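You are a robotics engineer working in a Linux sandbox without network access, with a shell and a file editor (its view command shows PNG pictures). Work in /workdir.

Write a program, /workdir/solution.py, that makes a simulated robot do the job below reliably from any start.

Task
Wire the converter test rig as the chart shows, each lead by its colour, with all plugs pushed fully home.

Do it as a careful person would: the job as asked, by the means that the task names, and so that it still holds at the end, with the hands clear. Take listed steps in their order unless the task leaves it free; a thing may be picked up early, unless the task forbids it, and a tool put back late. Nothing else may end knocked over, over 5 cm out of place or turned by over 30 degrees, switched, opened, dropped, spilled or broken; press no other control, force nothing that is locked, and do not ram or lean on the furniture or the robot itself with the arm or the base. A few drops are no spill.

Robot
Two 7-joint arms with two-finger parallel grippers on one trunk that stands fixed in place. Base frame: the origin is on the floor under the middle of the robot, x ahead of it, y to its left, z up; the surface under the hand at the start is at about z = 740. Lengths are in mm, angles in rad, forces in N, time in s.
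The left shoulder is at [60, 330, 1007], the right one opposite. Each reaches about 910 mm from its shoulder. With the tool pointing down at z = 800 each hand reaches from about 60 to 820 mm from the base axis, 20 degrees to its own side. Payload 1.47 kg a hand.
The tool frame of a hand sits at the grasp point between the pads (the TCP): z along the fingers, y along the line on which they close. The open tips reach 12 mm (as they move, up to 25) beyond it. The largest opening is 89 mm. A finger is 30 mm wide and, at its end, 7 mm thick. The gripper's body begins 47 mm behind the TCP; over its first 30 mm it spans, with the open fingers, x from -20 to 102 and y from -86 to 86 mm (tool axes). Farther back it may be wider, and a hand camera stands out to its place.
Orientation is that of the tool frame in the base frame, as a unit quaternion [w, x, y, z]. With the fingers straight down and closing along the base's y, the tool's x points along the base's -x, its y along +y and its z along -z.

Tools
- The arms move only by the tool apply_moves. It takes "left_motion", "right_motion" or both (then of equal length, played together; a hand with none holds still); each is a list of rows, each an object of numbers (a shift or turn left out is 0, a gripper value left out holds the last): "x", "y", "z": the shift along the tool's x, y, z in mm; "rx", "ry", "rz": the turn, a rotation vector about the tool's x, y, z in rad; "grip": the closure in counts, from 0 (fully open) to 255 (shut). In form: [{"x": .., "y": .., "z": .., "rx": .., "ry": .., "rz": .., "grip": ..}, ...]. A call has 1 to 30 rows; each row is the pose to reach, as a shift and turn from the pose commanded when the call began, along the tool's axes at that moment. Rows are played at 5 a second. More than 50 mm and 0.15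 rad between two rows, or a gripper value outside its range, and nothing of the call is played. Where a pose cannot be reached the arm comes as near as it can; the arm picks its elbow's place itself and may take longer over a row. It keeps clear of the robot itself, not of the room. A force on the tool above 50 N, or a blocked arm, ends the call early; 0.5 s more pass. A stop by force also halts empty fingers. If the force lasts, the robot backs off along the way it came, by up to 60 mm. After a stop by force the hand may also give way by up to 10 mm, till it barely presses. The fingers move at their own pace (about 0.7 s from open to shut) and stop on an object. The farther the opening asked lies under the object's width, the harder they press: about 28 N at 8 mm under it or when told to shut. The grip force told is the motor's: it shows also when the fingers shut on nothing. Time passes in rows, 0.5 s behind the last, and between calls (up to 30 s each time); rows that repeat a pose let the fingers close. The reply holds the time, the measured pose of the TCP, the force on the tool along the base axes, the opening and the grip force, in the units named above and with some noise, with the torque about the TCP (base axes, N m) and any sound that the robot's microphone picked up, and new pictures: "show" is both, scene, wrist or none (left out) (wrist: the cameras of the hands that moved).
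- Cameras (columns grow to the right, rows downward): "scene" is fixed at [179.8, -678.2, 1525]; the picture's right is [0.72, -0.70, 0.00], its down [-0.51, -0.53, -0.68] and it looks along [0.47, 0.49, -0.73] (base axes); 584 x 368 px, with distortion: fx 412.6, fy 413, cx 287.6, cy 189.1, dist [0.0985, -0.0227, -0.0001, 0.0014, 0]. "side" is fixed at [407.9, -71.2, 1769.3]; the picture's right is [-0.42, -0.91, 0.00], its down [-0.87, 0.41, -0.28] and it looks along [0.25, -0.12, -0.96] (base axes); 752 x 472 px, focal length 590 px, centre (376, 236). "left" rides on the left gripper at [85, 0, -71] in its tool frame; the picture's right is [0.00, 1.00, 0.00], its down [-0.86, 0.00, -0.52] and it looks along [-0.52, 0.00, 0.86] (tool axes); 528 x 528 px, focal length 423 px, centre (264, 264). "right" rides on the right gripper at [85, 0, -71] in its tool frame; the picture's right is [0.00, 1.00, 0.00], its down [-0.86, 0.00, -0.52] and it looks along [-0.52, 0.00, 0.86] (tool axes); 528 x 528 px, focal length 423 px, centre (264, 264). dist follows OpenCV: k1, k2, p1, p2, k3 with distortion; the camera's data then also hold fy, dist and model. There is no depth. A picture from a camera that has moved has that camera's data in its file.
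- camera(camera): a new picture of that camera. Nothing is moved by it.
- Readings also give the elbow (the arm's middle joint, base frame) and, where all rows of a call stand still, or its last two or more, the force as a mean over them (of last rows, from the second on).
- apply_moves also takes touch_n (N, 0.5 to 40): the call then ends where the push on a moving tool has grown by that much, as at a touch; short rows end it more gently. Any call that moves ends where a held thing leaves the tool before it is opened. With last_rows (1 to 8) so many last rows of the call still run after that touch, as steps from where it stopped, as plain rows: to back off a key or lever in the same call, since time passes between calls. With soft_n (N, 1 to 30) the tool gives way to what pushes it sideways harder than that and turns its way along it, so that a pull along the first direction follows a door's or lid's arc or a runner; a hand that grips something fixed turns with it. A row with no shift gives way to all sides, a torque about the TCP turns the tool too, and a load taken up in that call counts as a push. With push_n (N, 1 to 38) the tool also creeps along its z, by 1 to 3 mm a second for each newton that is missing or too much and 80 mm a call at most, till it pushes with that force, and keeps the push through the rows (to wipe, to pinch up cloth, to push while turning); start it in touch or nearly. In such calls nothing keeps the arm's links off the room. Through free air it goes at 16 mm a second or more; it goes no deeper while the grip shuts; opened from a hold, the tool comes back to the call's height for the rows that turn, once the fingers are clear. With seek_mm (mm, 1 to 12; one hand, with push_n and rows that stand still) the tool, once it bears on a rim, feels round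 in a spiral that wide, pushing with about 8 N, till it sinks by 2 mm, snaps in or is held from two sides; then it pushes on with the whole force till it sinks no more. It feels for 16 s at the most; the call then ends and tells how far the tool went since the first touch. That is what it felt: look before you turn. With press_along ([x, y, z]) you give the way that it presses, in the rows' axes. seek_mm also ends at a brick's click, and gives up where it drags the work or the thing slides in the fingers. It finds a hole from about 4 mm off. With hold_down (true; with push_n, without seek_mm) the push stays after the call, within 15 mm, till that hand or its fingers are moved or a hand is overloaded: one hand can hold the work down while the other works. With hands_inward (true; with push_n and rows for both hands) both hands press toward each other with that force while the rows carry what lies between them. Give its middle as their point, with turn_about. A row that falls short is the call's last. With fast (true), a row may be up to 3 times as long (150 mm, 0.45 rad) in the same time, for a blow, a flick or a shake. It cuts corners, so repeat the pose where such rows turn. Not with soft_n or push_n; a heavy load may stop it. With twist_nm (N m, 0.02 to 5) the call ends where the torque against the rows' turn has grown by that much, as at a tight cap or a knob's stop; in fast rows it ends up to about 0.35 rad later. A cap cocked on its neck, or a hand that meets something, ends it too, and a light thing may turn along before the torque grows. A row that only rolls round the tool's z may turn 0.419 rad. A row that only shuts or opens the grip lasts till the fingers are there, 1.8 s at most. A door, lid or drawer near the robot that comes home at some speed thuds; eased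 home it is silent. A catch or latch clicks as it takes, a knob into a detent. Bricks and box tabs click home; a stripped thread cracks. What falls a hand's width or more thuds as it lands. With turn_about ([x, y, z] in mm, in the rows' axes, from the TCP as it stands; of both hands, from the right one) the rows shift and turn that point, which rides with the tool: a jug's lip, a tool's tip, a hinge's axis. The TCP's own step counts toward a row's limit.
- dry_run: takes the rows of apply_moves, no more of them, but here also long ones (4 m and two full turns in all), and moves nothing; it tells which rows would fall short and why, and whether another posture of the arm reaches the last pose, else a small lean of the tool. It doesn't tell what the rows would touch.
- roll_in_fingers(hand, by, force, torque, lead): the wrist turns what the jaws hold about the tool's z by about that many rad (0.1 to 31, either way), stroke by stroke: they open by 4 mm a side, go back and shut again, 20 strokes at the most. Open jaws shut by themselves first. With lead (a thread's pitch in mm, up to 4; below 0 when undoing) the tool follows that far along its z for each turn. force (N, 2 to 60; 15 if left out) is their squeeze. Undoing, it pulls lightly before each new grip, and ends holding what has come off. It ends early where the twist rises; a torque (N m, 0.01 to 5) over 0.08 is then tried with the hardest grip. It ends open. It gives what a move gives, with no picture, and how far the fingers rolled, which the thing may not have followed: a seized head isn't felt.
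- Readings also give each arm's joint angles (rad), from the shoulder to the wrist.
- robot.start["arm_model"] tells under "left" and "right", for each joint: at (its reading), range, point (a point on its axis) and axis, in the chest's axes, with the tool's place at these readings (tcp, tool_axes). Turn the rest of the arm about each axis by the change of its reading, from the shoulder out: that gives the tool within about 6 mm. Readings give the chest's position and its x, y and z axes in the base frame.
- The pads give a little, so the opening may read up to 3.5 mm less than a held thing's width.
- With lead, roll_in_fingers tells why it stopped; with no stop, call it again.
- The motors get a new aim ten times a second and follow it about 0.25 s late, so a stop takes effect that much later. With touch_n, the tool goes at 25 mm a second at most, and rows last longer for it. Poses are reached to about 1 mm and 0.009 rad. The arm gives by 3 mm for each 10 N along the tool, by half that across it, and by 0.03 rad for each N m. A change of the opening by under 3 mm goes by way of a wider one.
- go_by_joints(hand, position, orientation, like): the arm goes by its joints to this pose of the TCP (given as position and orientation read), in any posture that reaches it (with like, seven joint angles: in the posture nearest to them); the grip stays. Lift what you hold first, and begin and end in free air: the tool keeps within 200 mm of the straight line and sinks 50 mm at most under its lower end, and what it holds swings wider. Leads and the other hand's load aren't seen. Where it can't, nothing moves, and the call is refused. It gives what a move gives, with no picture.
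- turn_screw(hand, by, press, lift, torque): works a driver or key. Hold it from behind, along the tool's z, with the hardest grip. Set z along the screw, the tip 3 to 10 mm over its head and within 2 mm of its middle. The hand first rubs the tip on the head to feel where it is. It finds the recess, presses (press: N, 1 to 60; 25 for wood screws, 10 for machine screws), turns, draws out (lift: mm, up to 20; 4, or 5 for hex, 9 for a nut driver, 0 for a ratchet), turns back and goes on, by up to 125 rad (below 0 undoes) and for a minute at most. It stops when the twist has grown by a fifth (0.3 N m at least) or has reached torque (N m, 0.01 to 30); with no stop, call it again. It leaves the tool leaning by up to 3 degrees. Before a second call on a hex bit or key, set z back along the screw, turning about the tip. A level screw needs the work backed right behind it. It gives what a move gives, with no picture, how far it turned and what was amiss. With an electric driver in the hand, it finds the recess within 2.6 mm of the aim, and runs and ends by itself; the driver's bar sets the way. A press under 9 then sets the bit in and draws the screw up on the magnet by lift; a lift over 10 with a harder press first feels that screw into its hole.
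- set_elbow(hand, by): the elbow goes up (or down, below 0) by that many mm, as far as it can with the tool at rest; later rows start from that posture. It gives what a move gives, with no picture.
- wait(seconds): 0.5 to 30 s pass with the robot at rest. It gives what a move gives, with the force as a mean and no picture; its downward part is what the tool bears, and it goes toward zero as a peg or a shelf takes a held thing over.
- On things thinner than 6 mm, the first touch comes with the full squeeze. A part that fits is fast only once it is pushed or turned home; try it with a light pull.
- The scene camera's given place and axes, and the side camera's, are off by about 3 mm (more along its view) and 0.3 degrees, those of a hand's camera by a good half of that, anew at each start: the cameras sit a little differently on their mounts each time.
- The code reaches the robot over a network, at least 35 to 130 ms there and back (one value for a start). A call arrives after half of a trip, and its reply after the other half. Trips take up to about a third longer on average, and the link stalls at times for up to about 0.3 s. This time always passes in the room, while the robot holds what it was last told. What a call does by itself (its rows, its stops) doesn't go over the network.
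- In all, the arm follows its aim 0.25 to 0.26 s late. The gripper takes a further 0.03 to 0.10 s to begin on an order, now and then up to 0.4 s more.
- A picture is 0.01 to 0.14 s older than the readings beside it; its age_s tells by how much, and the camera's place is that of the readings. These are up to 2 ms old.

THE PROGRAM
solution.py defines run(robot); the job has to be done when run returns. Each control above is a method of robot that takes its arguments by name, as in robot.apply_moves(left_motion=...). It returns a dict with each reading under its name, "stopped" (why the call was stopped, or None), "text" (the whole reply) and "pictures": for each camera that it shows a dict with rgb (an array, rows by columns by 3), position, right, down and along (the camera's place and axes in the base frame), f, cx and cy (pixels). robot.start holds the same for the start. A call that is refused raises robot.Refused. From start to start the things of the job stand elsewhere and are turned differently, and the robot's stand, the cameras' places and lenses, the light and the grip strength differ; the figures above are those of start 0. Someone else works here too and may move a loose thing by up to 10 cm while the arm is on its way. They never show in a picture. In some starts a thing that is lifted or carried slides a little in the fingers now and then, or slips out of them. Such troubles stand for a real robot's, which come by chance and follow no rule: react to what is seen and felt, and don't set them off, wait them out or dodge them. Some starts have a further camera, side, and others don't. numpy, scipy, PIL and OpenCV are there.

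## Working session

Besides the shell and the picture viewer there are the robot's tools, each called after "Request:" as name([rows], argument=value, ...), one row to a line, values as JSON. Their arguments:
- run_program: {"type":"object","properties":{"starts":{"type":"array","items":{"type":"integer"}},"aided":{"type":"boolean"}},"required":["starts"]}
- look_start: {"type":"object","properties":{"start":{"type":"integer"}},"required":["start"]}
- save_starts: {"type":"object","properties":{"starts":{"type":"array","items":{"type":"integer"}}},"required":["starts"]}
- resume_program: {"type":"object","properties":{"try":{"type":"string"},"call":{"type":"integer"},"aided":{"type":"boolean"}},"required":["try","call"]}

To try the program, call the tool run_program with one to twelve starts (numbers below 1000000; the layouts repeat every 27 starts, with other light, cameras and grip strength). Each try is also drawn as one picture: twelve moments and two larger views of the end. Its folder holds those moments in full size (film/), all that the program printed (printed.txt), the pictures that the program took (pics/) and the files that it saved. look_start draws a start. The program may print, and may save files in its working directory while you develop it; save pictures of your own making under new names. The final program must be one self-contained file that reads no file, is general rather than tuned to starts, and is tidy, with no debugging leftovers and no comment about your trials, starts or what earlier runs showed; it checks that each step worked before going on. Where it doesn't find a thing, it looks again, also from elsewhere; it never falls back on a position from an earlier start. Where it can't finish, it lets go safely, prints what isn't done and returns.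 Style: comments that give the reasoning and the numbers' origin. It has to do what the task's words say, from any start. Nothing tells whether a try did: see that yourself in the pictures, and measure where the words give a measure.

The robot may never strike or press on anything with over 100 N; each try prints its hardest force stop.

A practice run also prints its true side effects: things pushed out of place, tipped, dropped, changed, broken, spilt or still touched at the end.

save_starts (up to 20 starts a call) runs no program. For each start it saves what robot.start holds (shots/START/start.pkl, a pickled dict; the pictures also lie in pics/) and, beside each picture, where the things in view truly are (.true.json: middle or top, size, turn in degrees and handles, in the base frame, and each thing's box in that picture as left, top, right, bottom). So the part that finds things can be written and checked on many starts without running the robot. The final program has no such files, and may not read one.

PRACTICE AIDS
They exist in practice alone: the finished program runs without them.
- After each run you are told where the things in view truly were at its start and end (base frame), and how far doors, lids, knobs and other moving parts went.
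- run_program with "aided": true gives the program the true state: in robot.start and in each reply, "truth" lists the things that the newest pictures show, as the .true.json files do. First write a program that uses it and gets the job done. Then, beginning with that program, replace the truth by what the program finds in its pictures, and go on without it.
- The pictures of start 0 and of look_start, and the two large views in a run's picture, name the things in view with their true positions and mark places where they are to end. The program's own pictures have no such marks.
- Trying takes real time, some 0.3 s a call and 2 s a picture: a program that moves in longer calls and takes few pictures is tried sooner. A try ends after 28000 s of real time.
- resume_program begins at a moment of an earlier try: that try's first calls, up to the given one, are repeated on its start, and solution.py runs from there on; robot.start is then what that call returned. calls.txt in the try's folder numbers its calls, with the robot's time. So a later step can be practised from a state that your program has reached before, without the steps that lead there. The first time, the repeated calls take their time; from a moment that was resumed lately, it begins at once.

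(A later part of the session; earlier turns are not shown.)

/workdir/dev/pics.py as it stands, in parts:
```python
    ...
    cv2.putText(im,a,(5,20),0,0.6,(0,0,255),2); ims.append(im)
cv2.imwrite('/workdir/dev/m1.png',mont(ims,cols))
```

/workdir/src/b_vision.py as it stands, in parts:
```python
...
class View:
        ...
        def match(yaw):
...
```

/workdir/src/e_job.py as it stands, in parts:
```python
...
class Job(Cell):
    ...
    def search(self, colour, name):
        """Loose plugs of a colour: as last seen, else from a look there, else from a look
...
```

View /workdir/runs/027_start1000/film.png

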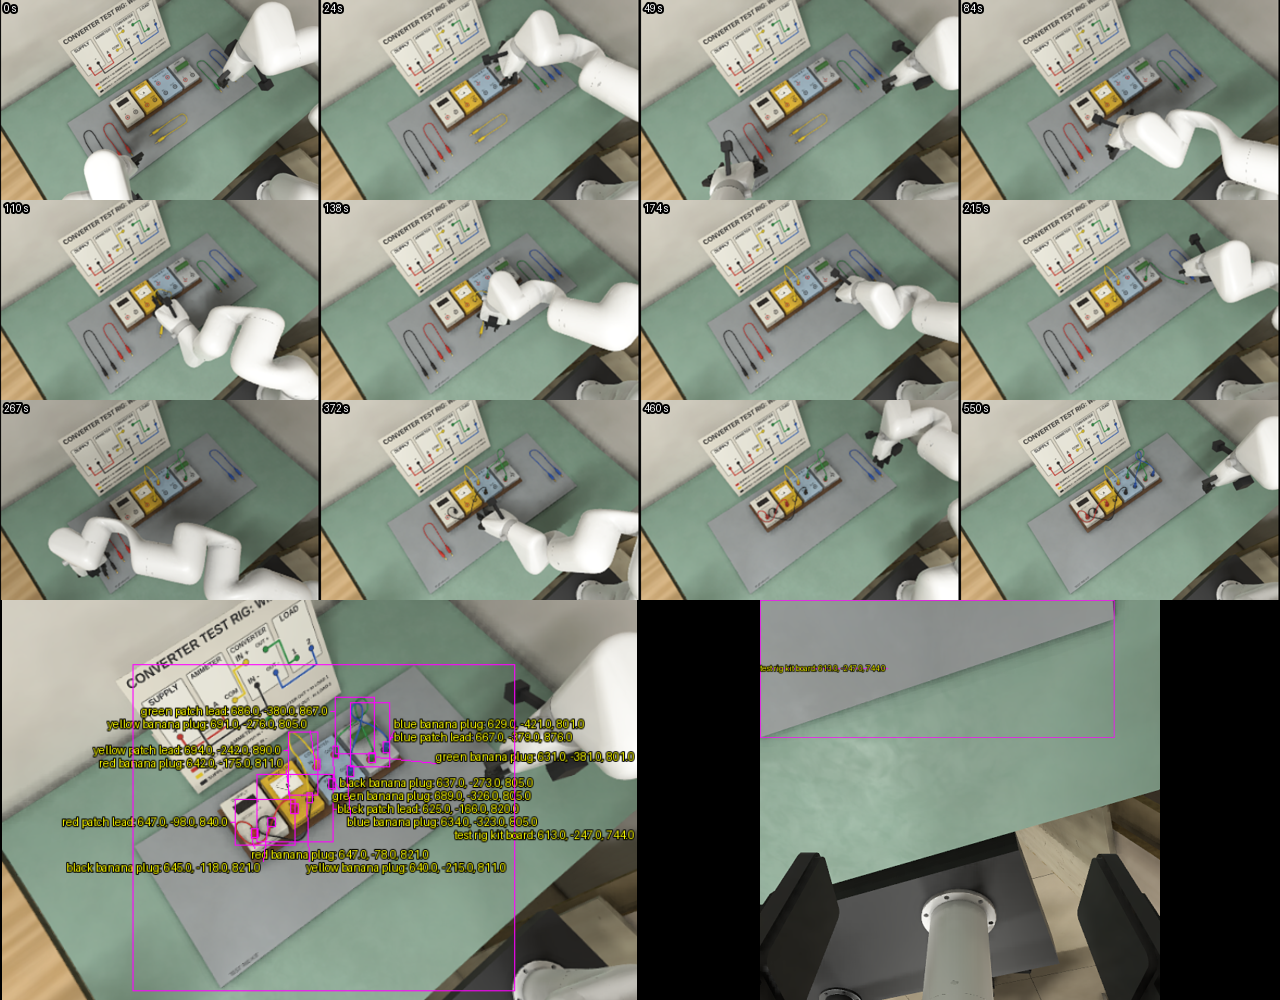

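Request:
run_program(starts=[2001,2006,2011,2016,2021,2023])

```text
start 2001: the program ran to its end; ended at 523 s after 359 calls; force stops 0; side effects: none; picture: runs/028_start2001/film.png
truly, at the start (base frame, mm): red patch lead middle [569.0, -27.0, 751.0]; red banana plug middle [478.0, -57.0, 754.0], turned -87.0 degrees; red banana plug middle [474.0, -18.0, 754.0], turned 97.0 degrees; yellow patch lead middle [483.0, -282.0, 751.0]; yellow banana plug middle [453.0, -192.0, 754.0], turned -177.0 degrees; yellow banana plug middle [493.0, -187.0, 754.0], turned 10.0 degrees; black patch lead middle [559.0, 58.0, 750.0]; black banana plug middle [449.0, 25.0, 754.0], turned -84.0 degrees; black banana plug middle [444.0, 65.0, 754.0], turned 97.0 degrees; green patch lead middle [629.0, -542.0, 751.0]; green banana plug middle [539.0, -574.0, 754.0], turned -90.0 degrees; green banana plug middle [534.0, -534.0, 754.0], turned 102.0 degrees; blue patch lead middle [644.0, -626.0, 751.0]; blue banana plug middle [549.0, -658.0, 754.0], turned -85.0 degrees; blue banana plug middle [544.0, -618.0, 754.0], turned -84.0 degrees; converter test rig middle [645.0, -279.0, 783.0], turned -83.0 degrees
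truly, at the end (base frame, mm): red patch lead middle [594.0, -134.0, 841.0]; red banana plug middle [591.0, -115.0, 821.0], turned -3.0 degrees; red banana plug middle [602.0, -211.0, 811.0], turned -60.0 degrees; yellow patch lead middle [669.0, -263.0, 884.0]; yellow banana plug middle [668.0, -302.0, 805.0], turned 82.0 degrees; yellow banana plug middle [606.0, -251.0, 811.0], turned 4.0 degrees; black patch lead middle [586.0, -205.0, 822.0]; black banana plug middle [595.0, -154.0, 821.0], turned 3.0 degrees; black banana plug middle [613.0, -308.0, 805.0], turned -63.0 degrees; green patch lead middle [678.0, -405.0, 871.0]; green banana plug middle [674.0, -352.0, 805.0], turned 36.0 degrees; green banana plug middle [626.0, -416.0, 801.0], turned 8.0 degrees; blue patch lead middle [628.0, -436.0, 824.0]; blue banana plug middle [619.0, -358.0, 805.0], turned 77.0 degrees; blue banana plug middle [630.0, -455.0, 801.0], turned 15.0 degrees; test rig kit board middle [585.0, -286.0, 744.0], turned -83.0 degrees
The yellow plug is in AMMETER COM.
The yellow plug is in CONVERTER IN +.
The green plug is in LOAD 1.
The green plug is in CONVERTER OUT +.
The black plug is in SUPPLY -.
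The black plug is in CONVERTER IN -.
The red plug is in SUPPLY +.
The red plug is in AMMETER A.
The blue plug is in LOAD 2.
The blue plug is in CONVERTER OUT -.
All ten plugs are home.

start 2006: the program ran to its end; ended at 599 s after 424 calls; force stops 0; side effects: none; picture: runs/028_start2006/film.png
truly, at the start (base frame, mm): red patch lead middle [697.0, 76.0, 751.0]; red banana plug middle [603.0, 55.0, 754.0], turned -92.0 degrees; red banana plug middle [603.0, 95.0, 754.0], turned 92.0 degrees; yellow patch lead middle [585.0, -170.0, 751.0]; yellow banana plug middle [565.0, -76.0, 754.0], turned 177.0 degrees; yellow banana plug middle [605.0, -76.0, 754.0], turned 4.0 degrees; black patch lead middle [696.0, 161.0, 750.0]; black banana plug middle [582.0, 140.0, 754.0], turned -90.0 degrees; black banana plug middle [582.0, 179.0, 754.0], turned 91.0 degrees; green patch lead middle [704.0, -443.0, 751.0]; green banana plug middle [610.0, -465.0, 754.0], turned -96.0 degrees; green banana plug middle [610.0, -425.0, 754.0], turned 96.0 degrees; blue patch lead middle [710.0, -529.0, 751.0]; blue banana plug middle [611.0, -550.0, 754.0], turned -91.0 degrees; blue banana plug middle [611.0, -510.0, 754.0], turned -90.0 degrees
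truly, at the end (base frame, mm): red patch lead middle [700.0, -32.0, 840.0]; red banana plug middle [710.0, -14.0, 821.0], turned -1.0 degrees; red banana plug middle [711.0, -111.0, 811.0], turned -57.0 degrees; yellow patch lead middle [767.0, -174.0, 890.0]; yellow banana plug middle [767.0, -208.0, 805.0], turned 78.0 degrees; yellow banana plug middle [711.0, -151.0, 811.0], turned -2.0 degrees; black patch lead middle [693.0, -106.0, 819.0]; black banana plug middle [710.0, -54.0, 821.0], turned 2.0 degrees; black banana plug middle [712.0, -209.0, 805.0], turned -60.0 degrees; green patch lead middle [766.0, -313.0, 870.0]; green banana plug middle [768.0, -258.0, 805.0], turned 26.0 degrees; green banana plug middle [713.0, -317.0, 801.0], turned 7.0 degrees; blue patch lead middle [746.0, -312.0, 879.0]; blue banana plug middle [713.0, -259.0, 805.0], turned 50.0 degrees; blue banana plug middle [714.0, -357.0, 801.0], turned 8.0 degrees
The yellow plug is in AMMETER COM.
The yellow plug is in CONVERTER IN +.
The green plug is in LOAD 1.
The green plug is in CONVERTER OUT +.
The black plug is in SUPPLY -.
The black plug is in CONVERTER IN -.
SUPPLY +: the left hand stopped on its way: stopped (left hand): the held thing left the tool.
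The red plug is in SUPPLY +.
AMMETER A: the left hand stopped on its way: stopped (left hand): the held thing left the tool.
The red plug is in AMMETER A.
The blue plug is in LOAD 2.
The blue plug is in CONVERTER OUT -.
All ten plugs are home.

start 2011: the program ran to its end; ended at 550 s after 382 calls; force stops 0; side effects: none; picture: runs/028_start2011/film.png
truly, at the start (base frame, mm): red patch lead middle [673.0, 37.0, 751.0]; red banana plug middle [578.0, 24.0, 754.0], turned -98.0 degrees; red banana plug middle [581.0, 63.0, 754.0], turned 87.0 degrees; yellow patch lead middle [540.0, -198.0, 751.0]; yellow banana plug middle [528.0, -104.0, 754.0], turned 172.0 degrees; yellow banana plug middle [568.0, -107.0, 754.0], turned -1.0 degrees; black patch lead middle [679.0, 121.0, 750.0]; black banana plug middle [564.0, 110.0, 754.0], turned -95.0 degrees; black banana plug middle [567.0, 150.0, 754.0], turned 86.0 degrees; green patch lead middle [634.0, -481.0, 751.0]; green banana plug middle [539.0, -495.0, 754.0], turned -101.0 degrees; green banana plug middle [542.0, -455.0, 754.0], turned 91.0 degrees; blue patch lead middle [633.0, -567.0, 751.0]; blue banana plug middle [533.0, -580.0, 754.0], turned -96.0 degrees; blue banana plug middle [536.0, -540.0, 754.0], turned -95.0 degrees; test rig kit board middle [639.0, -222.0, 744.0], turned -94.0 degrees
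truly, at the end (base frame, mm): red patch lead middle [670.0, -75.0, 837.0]; red banana plug middle [677.0, -54.0, 821.0], turned -18.0 degrees; red banana plug middle [670.0, -151.0, 811.0], turned -61.0 degrees; yellow patch lead middle [718.0, -221.0, 892.0]; yellow banana plug middle [718.0, -253.0, 805.0], turned 64.0 degrees; yellow banana plug middle [667.0, -191.0, 811.0], turned -2.0 degrees; black patch lead middle [651.0, -143.0, 817.0]; black banana plug middle [674.0, -94.0, 820.0], turned -3.0 degrees; black banana plug middle [663.0, -249.0, 805.0], turned -47.0 degrees; green patch lead middle [709.0, -357.0, 867.0]; green banana plug middle [714.0, -302.0, 805.0], turned 21.0 degrees; green banana plug middle [655.0, -356.0, 801.0], turned 14.0 degrees; blue patch lead middle [693.0, -355.0, 874.0]; blue banana plug middle [659.0, -298.0, 805.0], turned 54.0 degrees; blue banana plug middle [652.0, -396.0, 801.0], turned 13.0 degrees; test rig kit board middle [640.0, -222.0, 744.0], turned -94.0 degrees
The yellow plug is in AMMETER COM.
The yellow plug is in CONVERTER IN +.
The green plug is in LOAD 1.
The green plug is in CONVERTER OUT +.
The black plug is in SUPPLY -.
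The black plug is in CONVERTER IN -.
The red plug has slid in the fingers.
The red plug is in SUPPLY +.
The red plug is in AMMETER A.
The blue plug has slid in the fingers.
The blue plug is in LOAD 2.
The blue plug is in CONVERTER OUT -.
All ten plugs are home.

start 2016: the program ran to its end; ended at 589 s after 426 calls; force stops 0; side effects: none; picture: runs/028_start2016/film.png
truly, at the start (base frame, mm): red patch lead middle [638.0, 40.0, 751.0]; red banana plug middle [546.0, 16.0, 754.0], turned -91.0 degrees; red banana plug middle [544.0, 56.0, 754.0], turned 93.0 degrees; yellow patch lead middle [535.0, -208.0, 751.0]; yellow banana plug middle [511.0, -116.0, 754.0], turned 179.0 degrees; yellow banana plug middle [551.0, -114.0, 754.0], turned 6.0 degrees; black patch lead middle [635.0, 125.0, 750.0]; black banana plug middle [522.0, 100.0, 754.0], turned -88.0 degrees; black banana plug middle [521.0, 140.0, 754.0], turned 93.0 degrees; green patch lead middle [662.0, -478.0, 751.0]; green banana plug middle [569.0, -503.0, 754.0], turned -94.0 degrees; green banana plug middle [567.0, -463.0, 754.0], turned 98.0 degrees; blue patch lead middle [670.0, -563.0, 751.0]; blue banana plug middle [573.0, -588.0, 754.0], turned -89.0 degrees; blue banana plug middle [571.0, -548.0, 754.0], turned -88.0 degrees; test rig kit board middle [636.0, -220.0, 744.0], turned -87.0 degrees
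truly, at the end (base frame, mm): red patch lead middle [688.0, -97.0, 884.0]; red banana plug middle [654.0, -49.0, 821.0], turned -4.0 degrees; red banana plug middle [658.0, -146.0, 811.0], turned -52.0 degrees; yellow patch lead middle [716.0, -207.0, 890.0]; yellow banana plug middle [717.0, -241.0, 805.0], turned 71.0 degrees; yellow banana plug middle [660.0, -186.0, 811.0], turned 5.0 degrees; black patch lead middle [643.0, -138.0, 822.0]; black banana plug middle [655.0, -89.0, 821.0], turned 9.0 degrees; black banana plug middle [662.0, -244.0, 805.0], turned -71.0 degrees; green patch lead middle [720.0, -346.0, 871.0]; green banana plug middle [719.0, -291.0, 805.0], turned 24.0 degrees; green banana plug middle [667.0, -352.0, 801.0], turned 6.0 degrees; blue patch lead middle [704.0, -345.0, 875.0]; blue banana plug middle [665.0, -294.0, 805.0], turned 49.0 degrees; blue banana plug middle [669.0, -392.0, 801.0], turned 14.0 degrees; test rig kit board middle [636.0, -220.0, 744.0], turned -87.0 degrees
The yellow plug is in AMMETER COM.
The yellow plug is in CONVERTER IN +.
The green plug is in LOAD 1.
The green plug is in CONVERTER OUT +.
The black plug is in SUPPLY -.
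The black plug has slid in the fingers.
The black plug is in CONVERTER IN -.
SUPPLY +: the right hand stopped on its way: stopped (right hand): the held thing left the tool.
SUPPLY +: the right hand stopped on its way: stopped (right hand): the held thing left the tool.
SUPPLY +: the right hand stopped on its way: stopped (right hand): the held thing left the tool.
The red plug is in SUPPLY +.
The red plug is in AMMETER A.
The blue plug is in LOAD 2.
The blue plug is in CONVERTER OUT -.
All ten plugs are home.

start 2021: the program ran to its end; ended at 529 s after 373 calls; force stops 0; side effects: none; picture: runs/028_start2021/film.png
truly, at the start (base frame, mm): red patch lead middle [677.0, 108.0, 751.0]; red banana plug middle [585.0, 81.0, 754.0], turned -89.0 degrees; red banana plug middle [582.0, 121.0, 754.0], turned 95.0 degrees; yellow patch lead middle [580.0, -144.0, 751.0]; yellow banana plug middle [554.0, -52.0, 754.0], turned -179.0 degrees; yellow banana plug middle [594.0, -49.0, 754.0], turned 7.0 degrees; black patch lead middle [671.0, 192.0, 750.0]; black banana plug middle [559.0, 165.0, 754.0], turned -87.0 degrees; black banana plug middle [556.0, 204.0, 754.0], turned 95.0 degrees; green patch lead middle [714.0, -410.0, 751.0]; green banana plug middle [622.0, -438.0, 754.0], turned -93.0 degrees; green banana plug middle [619.0, -398.0, 754.0], turned 99.0 degrees; blue patch lead middle [725.0, -495.0, 751.0]; blue banana plug middle [628.0, -522.0, 754.0], turned -87.0 degrees; blue banana plug middle [625.0, -482.0, 754.0], turned -87.0 degrees; test rig kit board middle [681.0, -153.0, 744.0], turned -86.0 degrees
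truly, at the end (base frame, mm): red patch lead middle [717.0, -26.0, 890.0]; red banana plug middle [695.0, 18.0, 821.0], turned -7.0 degrees; red banana plug middle [702.0, -78.0, 811.0], turned -46.0 degrees; yellow patch lead middle [771.0, -125.0, 875.0]; yellow banana plug middle [763.0, -172.0, 805.0], turned 65.0 degrees; yellow banana plug middle [704.0, -118.0, 811.0], turned -4.0 degrees; black patch lead middle [682.0, -72.0, 818.0]; black banana plug middle [698.0, -21.0, 821.0], turned 5.0 degrees; black banana plug middle [709.0, -176.0, 805.0], turned -32.0 degrees; green patch lead middle [770.0, -276.0, 868.0]; green banana plug middle [767.0, -222.0, 805.0], turned 28.0 degrees; green banana plug middle [716.0, -284.0, 801.0], turned 25.0 degrees; blue patch lead middle [750.0, -277.0, 878.0]; blue banana plug middle [712.0, -226.0, 805.0], turned 54.0 degrees; blue banana plug middle [719.0, -324.0, 801.0], turned 10.0 degrees
The yellow plug is in AMMETER COM.
The yellow plug is in CONVERTER IN +.
The green plug is in LOAD 1.
The green plug is in CONVERTER OUT +.
The black plug is in SUPPLY -.
The black plug is in CONVERTER IN -.
The red plug is in SUPPLY +.
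The red plug is in AMMETER A.
The blue plug is in LOAD 2.
The blue plug is in CONVERTER OUT -.
All ten plugs are home.

start 2023: the program ran to its end; ended at 574 s after 403 calls; force stops 0; side effects: none; picture: runs/028_start2023/film.png
truly, at the start (base frame, mm): red patch lead middle [583.0, 103.0, 751.0]; red banana plug middle [492.0, 77.0, 754.0], turned -89.0 degrees; red banana plug middle [489.0, 116.0, 754.0], turned 95.0 degrees; yellow patch lead middle [486.0, -148.0, 751.0]; yellow banana plug middle [460.0, -56.0, 754.0], turned -179.0 degrees; yellow banana plug middle [500.0, -54.0, 754.0], turned 7.0 degrees; black patch lead middle [578.0, 188.0, 750.0]; black banana plug middle [466.0, 160.0, 754.0], turned -87.0 degrees; black banana plug middle [463.0, 200.0, 754.0], turned 94.0 degrees; green patch lead middle [619.0, -415.0, 751.0]; green banana plug middle [527.0, -442.0, 754.0], turned -93.0 degrees; green banana plug middle [525.0, -402.0, 754.0], turned 99.0 degrees; blue patch lead middle [630.0, -500.0, 751.0]; blue banana plug middle [533.0, -527.0, 754.0], turned -87.0 degrees; blue banana plug middle [530.0, -487.0, 754.0], turned -87.0 degrees; test rig kit board middle [587.0, -157.0, 744.0], turned -86.0 degrees
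truly, at the end (base frame, mm): red patch lead middle [595.0, -9.0, 836.0]; red banana plug middle [601.0, 14.0, 821.0], turned -18.0 degrees; red banana plug middle [608.0, -83.0, 811.0], turned -56.0 degrees; yellow patch lead middle [680.0, -127.0, 867.0]; yellow banana plug middle [669.0, -177.0, 805.0], turned 65.0 degrees; yellow banana plug middle [610.0, -123.0, 811.0], turned -3.0 degrees; black patch lead middle [592.0, -73.0, 822.0]; black banana plug middle [604.0, -26.0, 821.0], turned 2.0 degrees; black banana plug middle [614.0, -181.0, 805.0], turned -55.0 degrees; green patch lead middle [672.0, -280.0, 874.0]; green banana plug middle [673.0, -227.0, 805.0], turned 32.0 degrees; green banana plug middle [622.0, -288.0, 801.0], turned -1.0 degrees; blue patch lead middle [646.0, -283.0, 886.0]; blue banana plug middle [618.0, -230.0, 805.0], turned 52.0 degrees; blue banana plug middle [625.0, -328.0, 801.0], turned 32.0 degrees
The yellow plug is in AMMETER COM.
The yellow plug is in CONVERTER IN +.
The green plug is in LOAD 1.
The green plug is in CONVERTER OUT +.
The black plug is in SUPPLY -.
The black plug is in CONVERTER IN -.
The red plug is in SUPPLY +.
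AMMETER A: the left arm refused a move: it found no way there; nothing moved.
The red plug is in AMMETER A.
LOAD 2: the right hand stopped on its way: stopped (right hand): the held thing left the tool.
The blue plug has slid in the fingers.
The blue plug is in LOAD 2.
The blue plug is in CONVERTER OUT -.
All ten plugs are home.
```

```bash
cd /workdir; cat > dev/t30.py <<'EOF'
# t30.py RUN from to [scale cols]: the program's pictures by call number, for runs without a trace
import glob,cv2,numpy as np,json,sys
r=sys.argv[1]; lo,hi=int(sys.argv[2]),int(sys.argv[3]); sc=float(sys.argv[4]) if len(sys.argv)>4 else .5; n=int(sys.argv[5]) if len(sys.argv)>5 else 6
calls=[int(l.split()[0]) for l in open(f'/workdir/runs/{r}/calls.txt') if 'camera' in l]
pics=sorted((p for p in glob.glob(f'/workdir/runs/{r}/pics/*.png') if not p.split('/')[-1].startswith('000')),key=lambda p:int(p.split('/')[-1].split('_')[0]))
ims=[]
for c,p in zip(calls,pics):
    if lo<=c<=hi:
        im=cv2.resize(cv2.imread(p),(int(528*sc),)*2,interpolation=cv2.INTER_AREA); cv2.putText(im,f"{c} {p.split('/')[-1][:-4]}",(5,20),0,0.6,(0,0,255),2); ims.append(im)
while len(ims)%n: ims.append(ims[0]*0)
cv2.imwrite('/workdir/dev/m1.png',np.vstack([np.hstack(ims[i:i+n]) for i in range(0,len(ims),n)]))
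EOF
awk 'NR>=220&&NR<=330{printf "%s:%s:%s ", $1,$2,substr($4,1,2)}' runs/028_start2016/calls.txt; python3 dev/t30.py 028_start2016 228 312 .48 6
```

```text
220:314.1:ca 221:315.2:ap 222:318.9:ap 223:322.0:ap 224:323.1:ap 225:323.9:ap 226:325.1:ap 227:327.1:ap 228:328.3:ap 229:329.7:ap 230:329.7:ca 231:330.8:go 232:332.9:go 233:335.1:go 234:336.6:go 235:336.7:ca 236:337.7:ap 237:337.8:ca 238:339.7:ap 239:342.1:ap 240:343.4:ap 241:343.4:ca 242:344.7:ap 243:345.7:go 244:347.0:ap 245:348.7:go 246:350.3:ap 247:350.3:ca 248:352.2:go 249:352.3:ca 250:356.0:ap 251:357.6:go 252:357.6:ca 253:358.6:ap 254:358.7:ca 255:361.0:ap 256:363.4:ap 257:364.5:ap 258:364.6:ca 259:365.9:ap 260:366.9:go 261:368.2:ap 262:369.9:go 263:371.5:ap 264:371.6:ca 265:372.7:go 266:372.7:ca 267:375.6:ap 268:377.1:go 269:377.2:ca 270:378.2:ap 271:378.2:ca 272:380.2:ap 273:383.0:ap 274:383.8:ap 275:384.9:ap 276:385.0:ca 277:386.2:ap 278:387.4:go 279:388.6:ap 280:390.3:go 281:392.2:go 282:393.9:go 283:395.3:ap 284:395.4:ca 285:398.0:go 286:399.7:go 287:399.8:ca 288:400.9:go 289:400.9:ca 290:403.3:ap 291:404.9:go 292:404.9:ca 293:405.9:ap 294:406.0:ca 295:408.4:ap 296:410.8:ap 297:411.9:ap 298:412.0:ca 299:413.3:ap 300:414.6:go 301:415.8:go 302:417.5:go 303:419.0:go 304:420.2:go 305:421.2:go 306:421.2:ca 307:422.5:ap 308:426.2:ap 309:428.8:ap 310:430.0:ap 311:430.8:ap 312:431.9:ap 313:434.1:ap 314:435.2:ap 315:436.6:ap 316:436.7:ca 317:437.6:go 318:439.5:go 319:441.3:go 320:442.7:ap 321:442.8:ca 322:443.8:go 323:443.9:ca 324:447.2:go 325:448.6:go 326:451.0:ap 327:452.4:go 328:454.0:go 329:454.1:ca 330:455.2:ap 
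```

View /workdir/dev/m1.png

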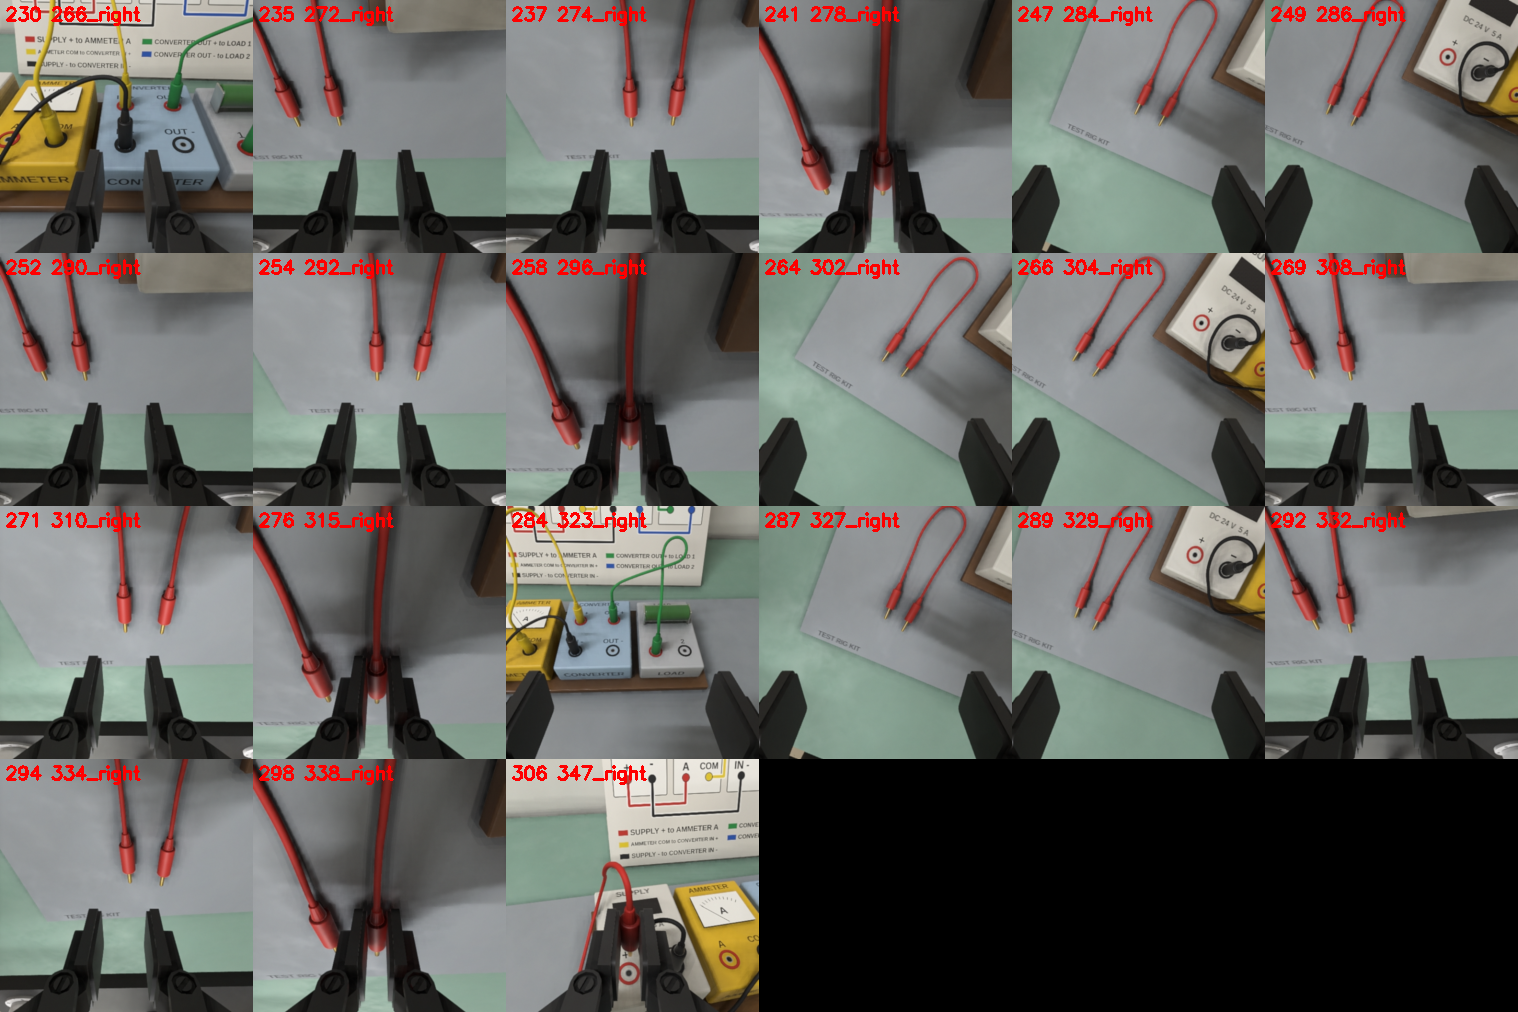

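```bash
cd /workdir; python3 - <<'EOF'
import glob,re,os
for f in sorted(glob.glob('runs/*/trace.txt')):
    r=f.split('/')[1]
    if int(r[:3])<8: continue
    L=[l for l in open(f) if re.match(r'\d+ (apply|go_by)',l) and 'p=[' in l]
    grip=None; out=[]; n=0
    pw=99
    for l in L:
        t=float(re.search(r't=([\d.]+)',l)[1]); w=float(re.search(r'w=([-\d.]+)',l)[1]); z=int(re.search(r'p=\[.*?, .*?, (.*?)\]',l)[1])
        if pw>15 and 8<w<15 and z<800: grip=(t,z,w); n+=1; k=0
        elif grip: k+=1
        if 'left the tool' in l and grip: out.append(f"{l.split()[1][:2]}{k} dt{t-grip[0]:.1f} dz{z-grip[1]} w0={grip[2]} w={w}")
        pw=w
    if out: print(r,n,out)
EOF
```

```text
012_start26 10 ['ap30 dt54.8 dz56 w0=12.3 w=12.1']
012_start4 13 ['go3 dt3.8 dz56 w0=12.3 w=0.0', 'go2 dt2.5 dz41 w0=12.5 w=0.1', 'go3 dt3.6 dz53 w0=12.4 w=0.1']
012_start5 10 ['ap43 dt90.4 dz50 w0=12.2 w=11.7']
012_start6 12 ['go12 dt17.1 dz100 w0=12.3 w=0.0']
015_start16 28 ['go3 dt4.2 dz61 w0=11.9 w=0.0']
018_start25 18 ['ap15 dt28.5 dz71 w0=12.4 w=0.1']
019_start16 32 ['go2 dt2.6 dz41 w0=12.4 w=0.2', 'go2 dt2.4 dz39 w0=12.4 w=0.0', 'go2 dt2.6 dz40 w0=12.3 w=0.2', 'go2 dt4.6 dz39 w0=12.2 w=0.1', 'go2 dt5.2 dz37 w0=13.2 w=13.2']
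020_start16 18 ['go53 dt82.3 dz105 w0=12.5 w=12.1', 'go55 dt85.4 dz100 w0=12.5 w=12.6']
020_start23 18 ['go4 dt4.7 dz73 w0=12.2 w=0.0', 'go2 dt2.3 dz39 w0=12.2 w=0.0']
```

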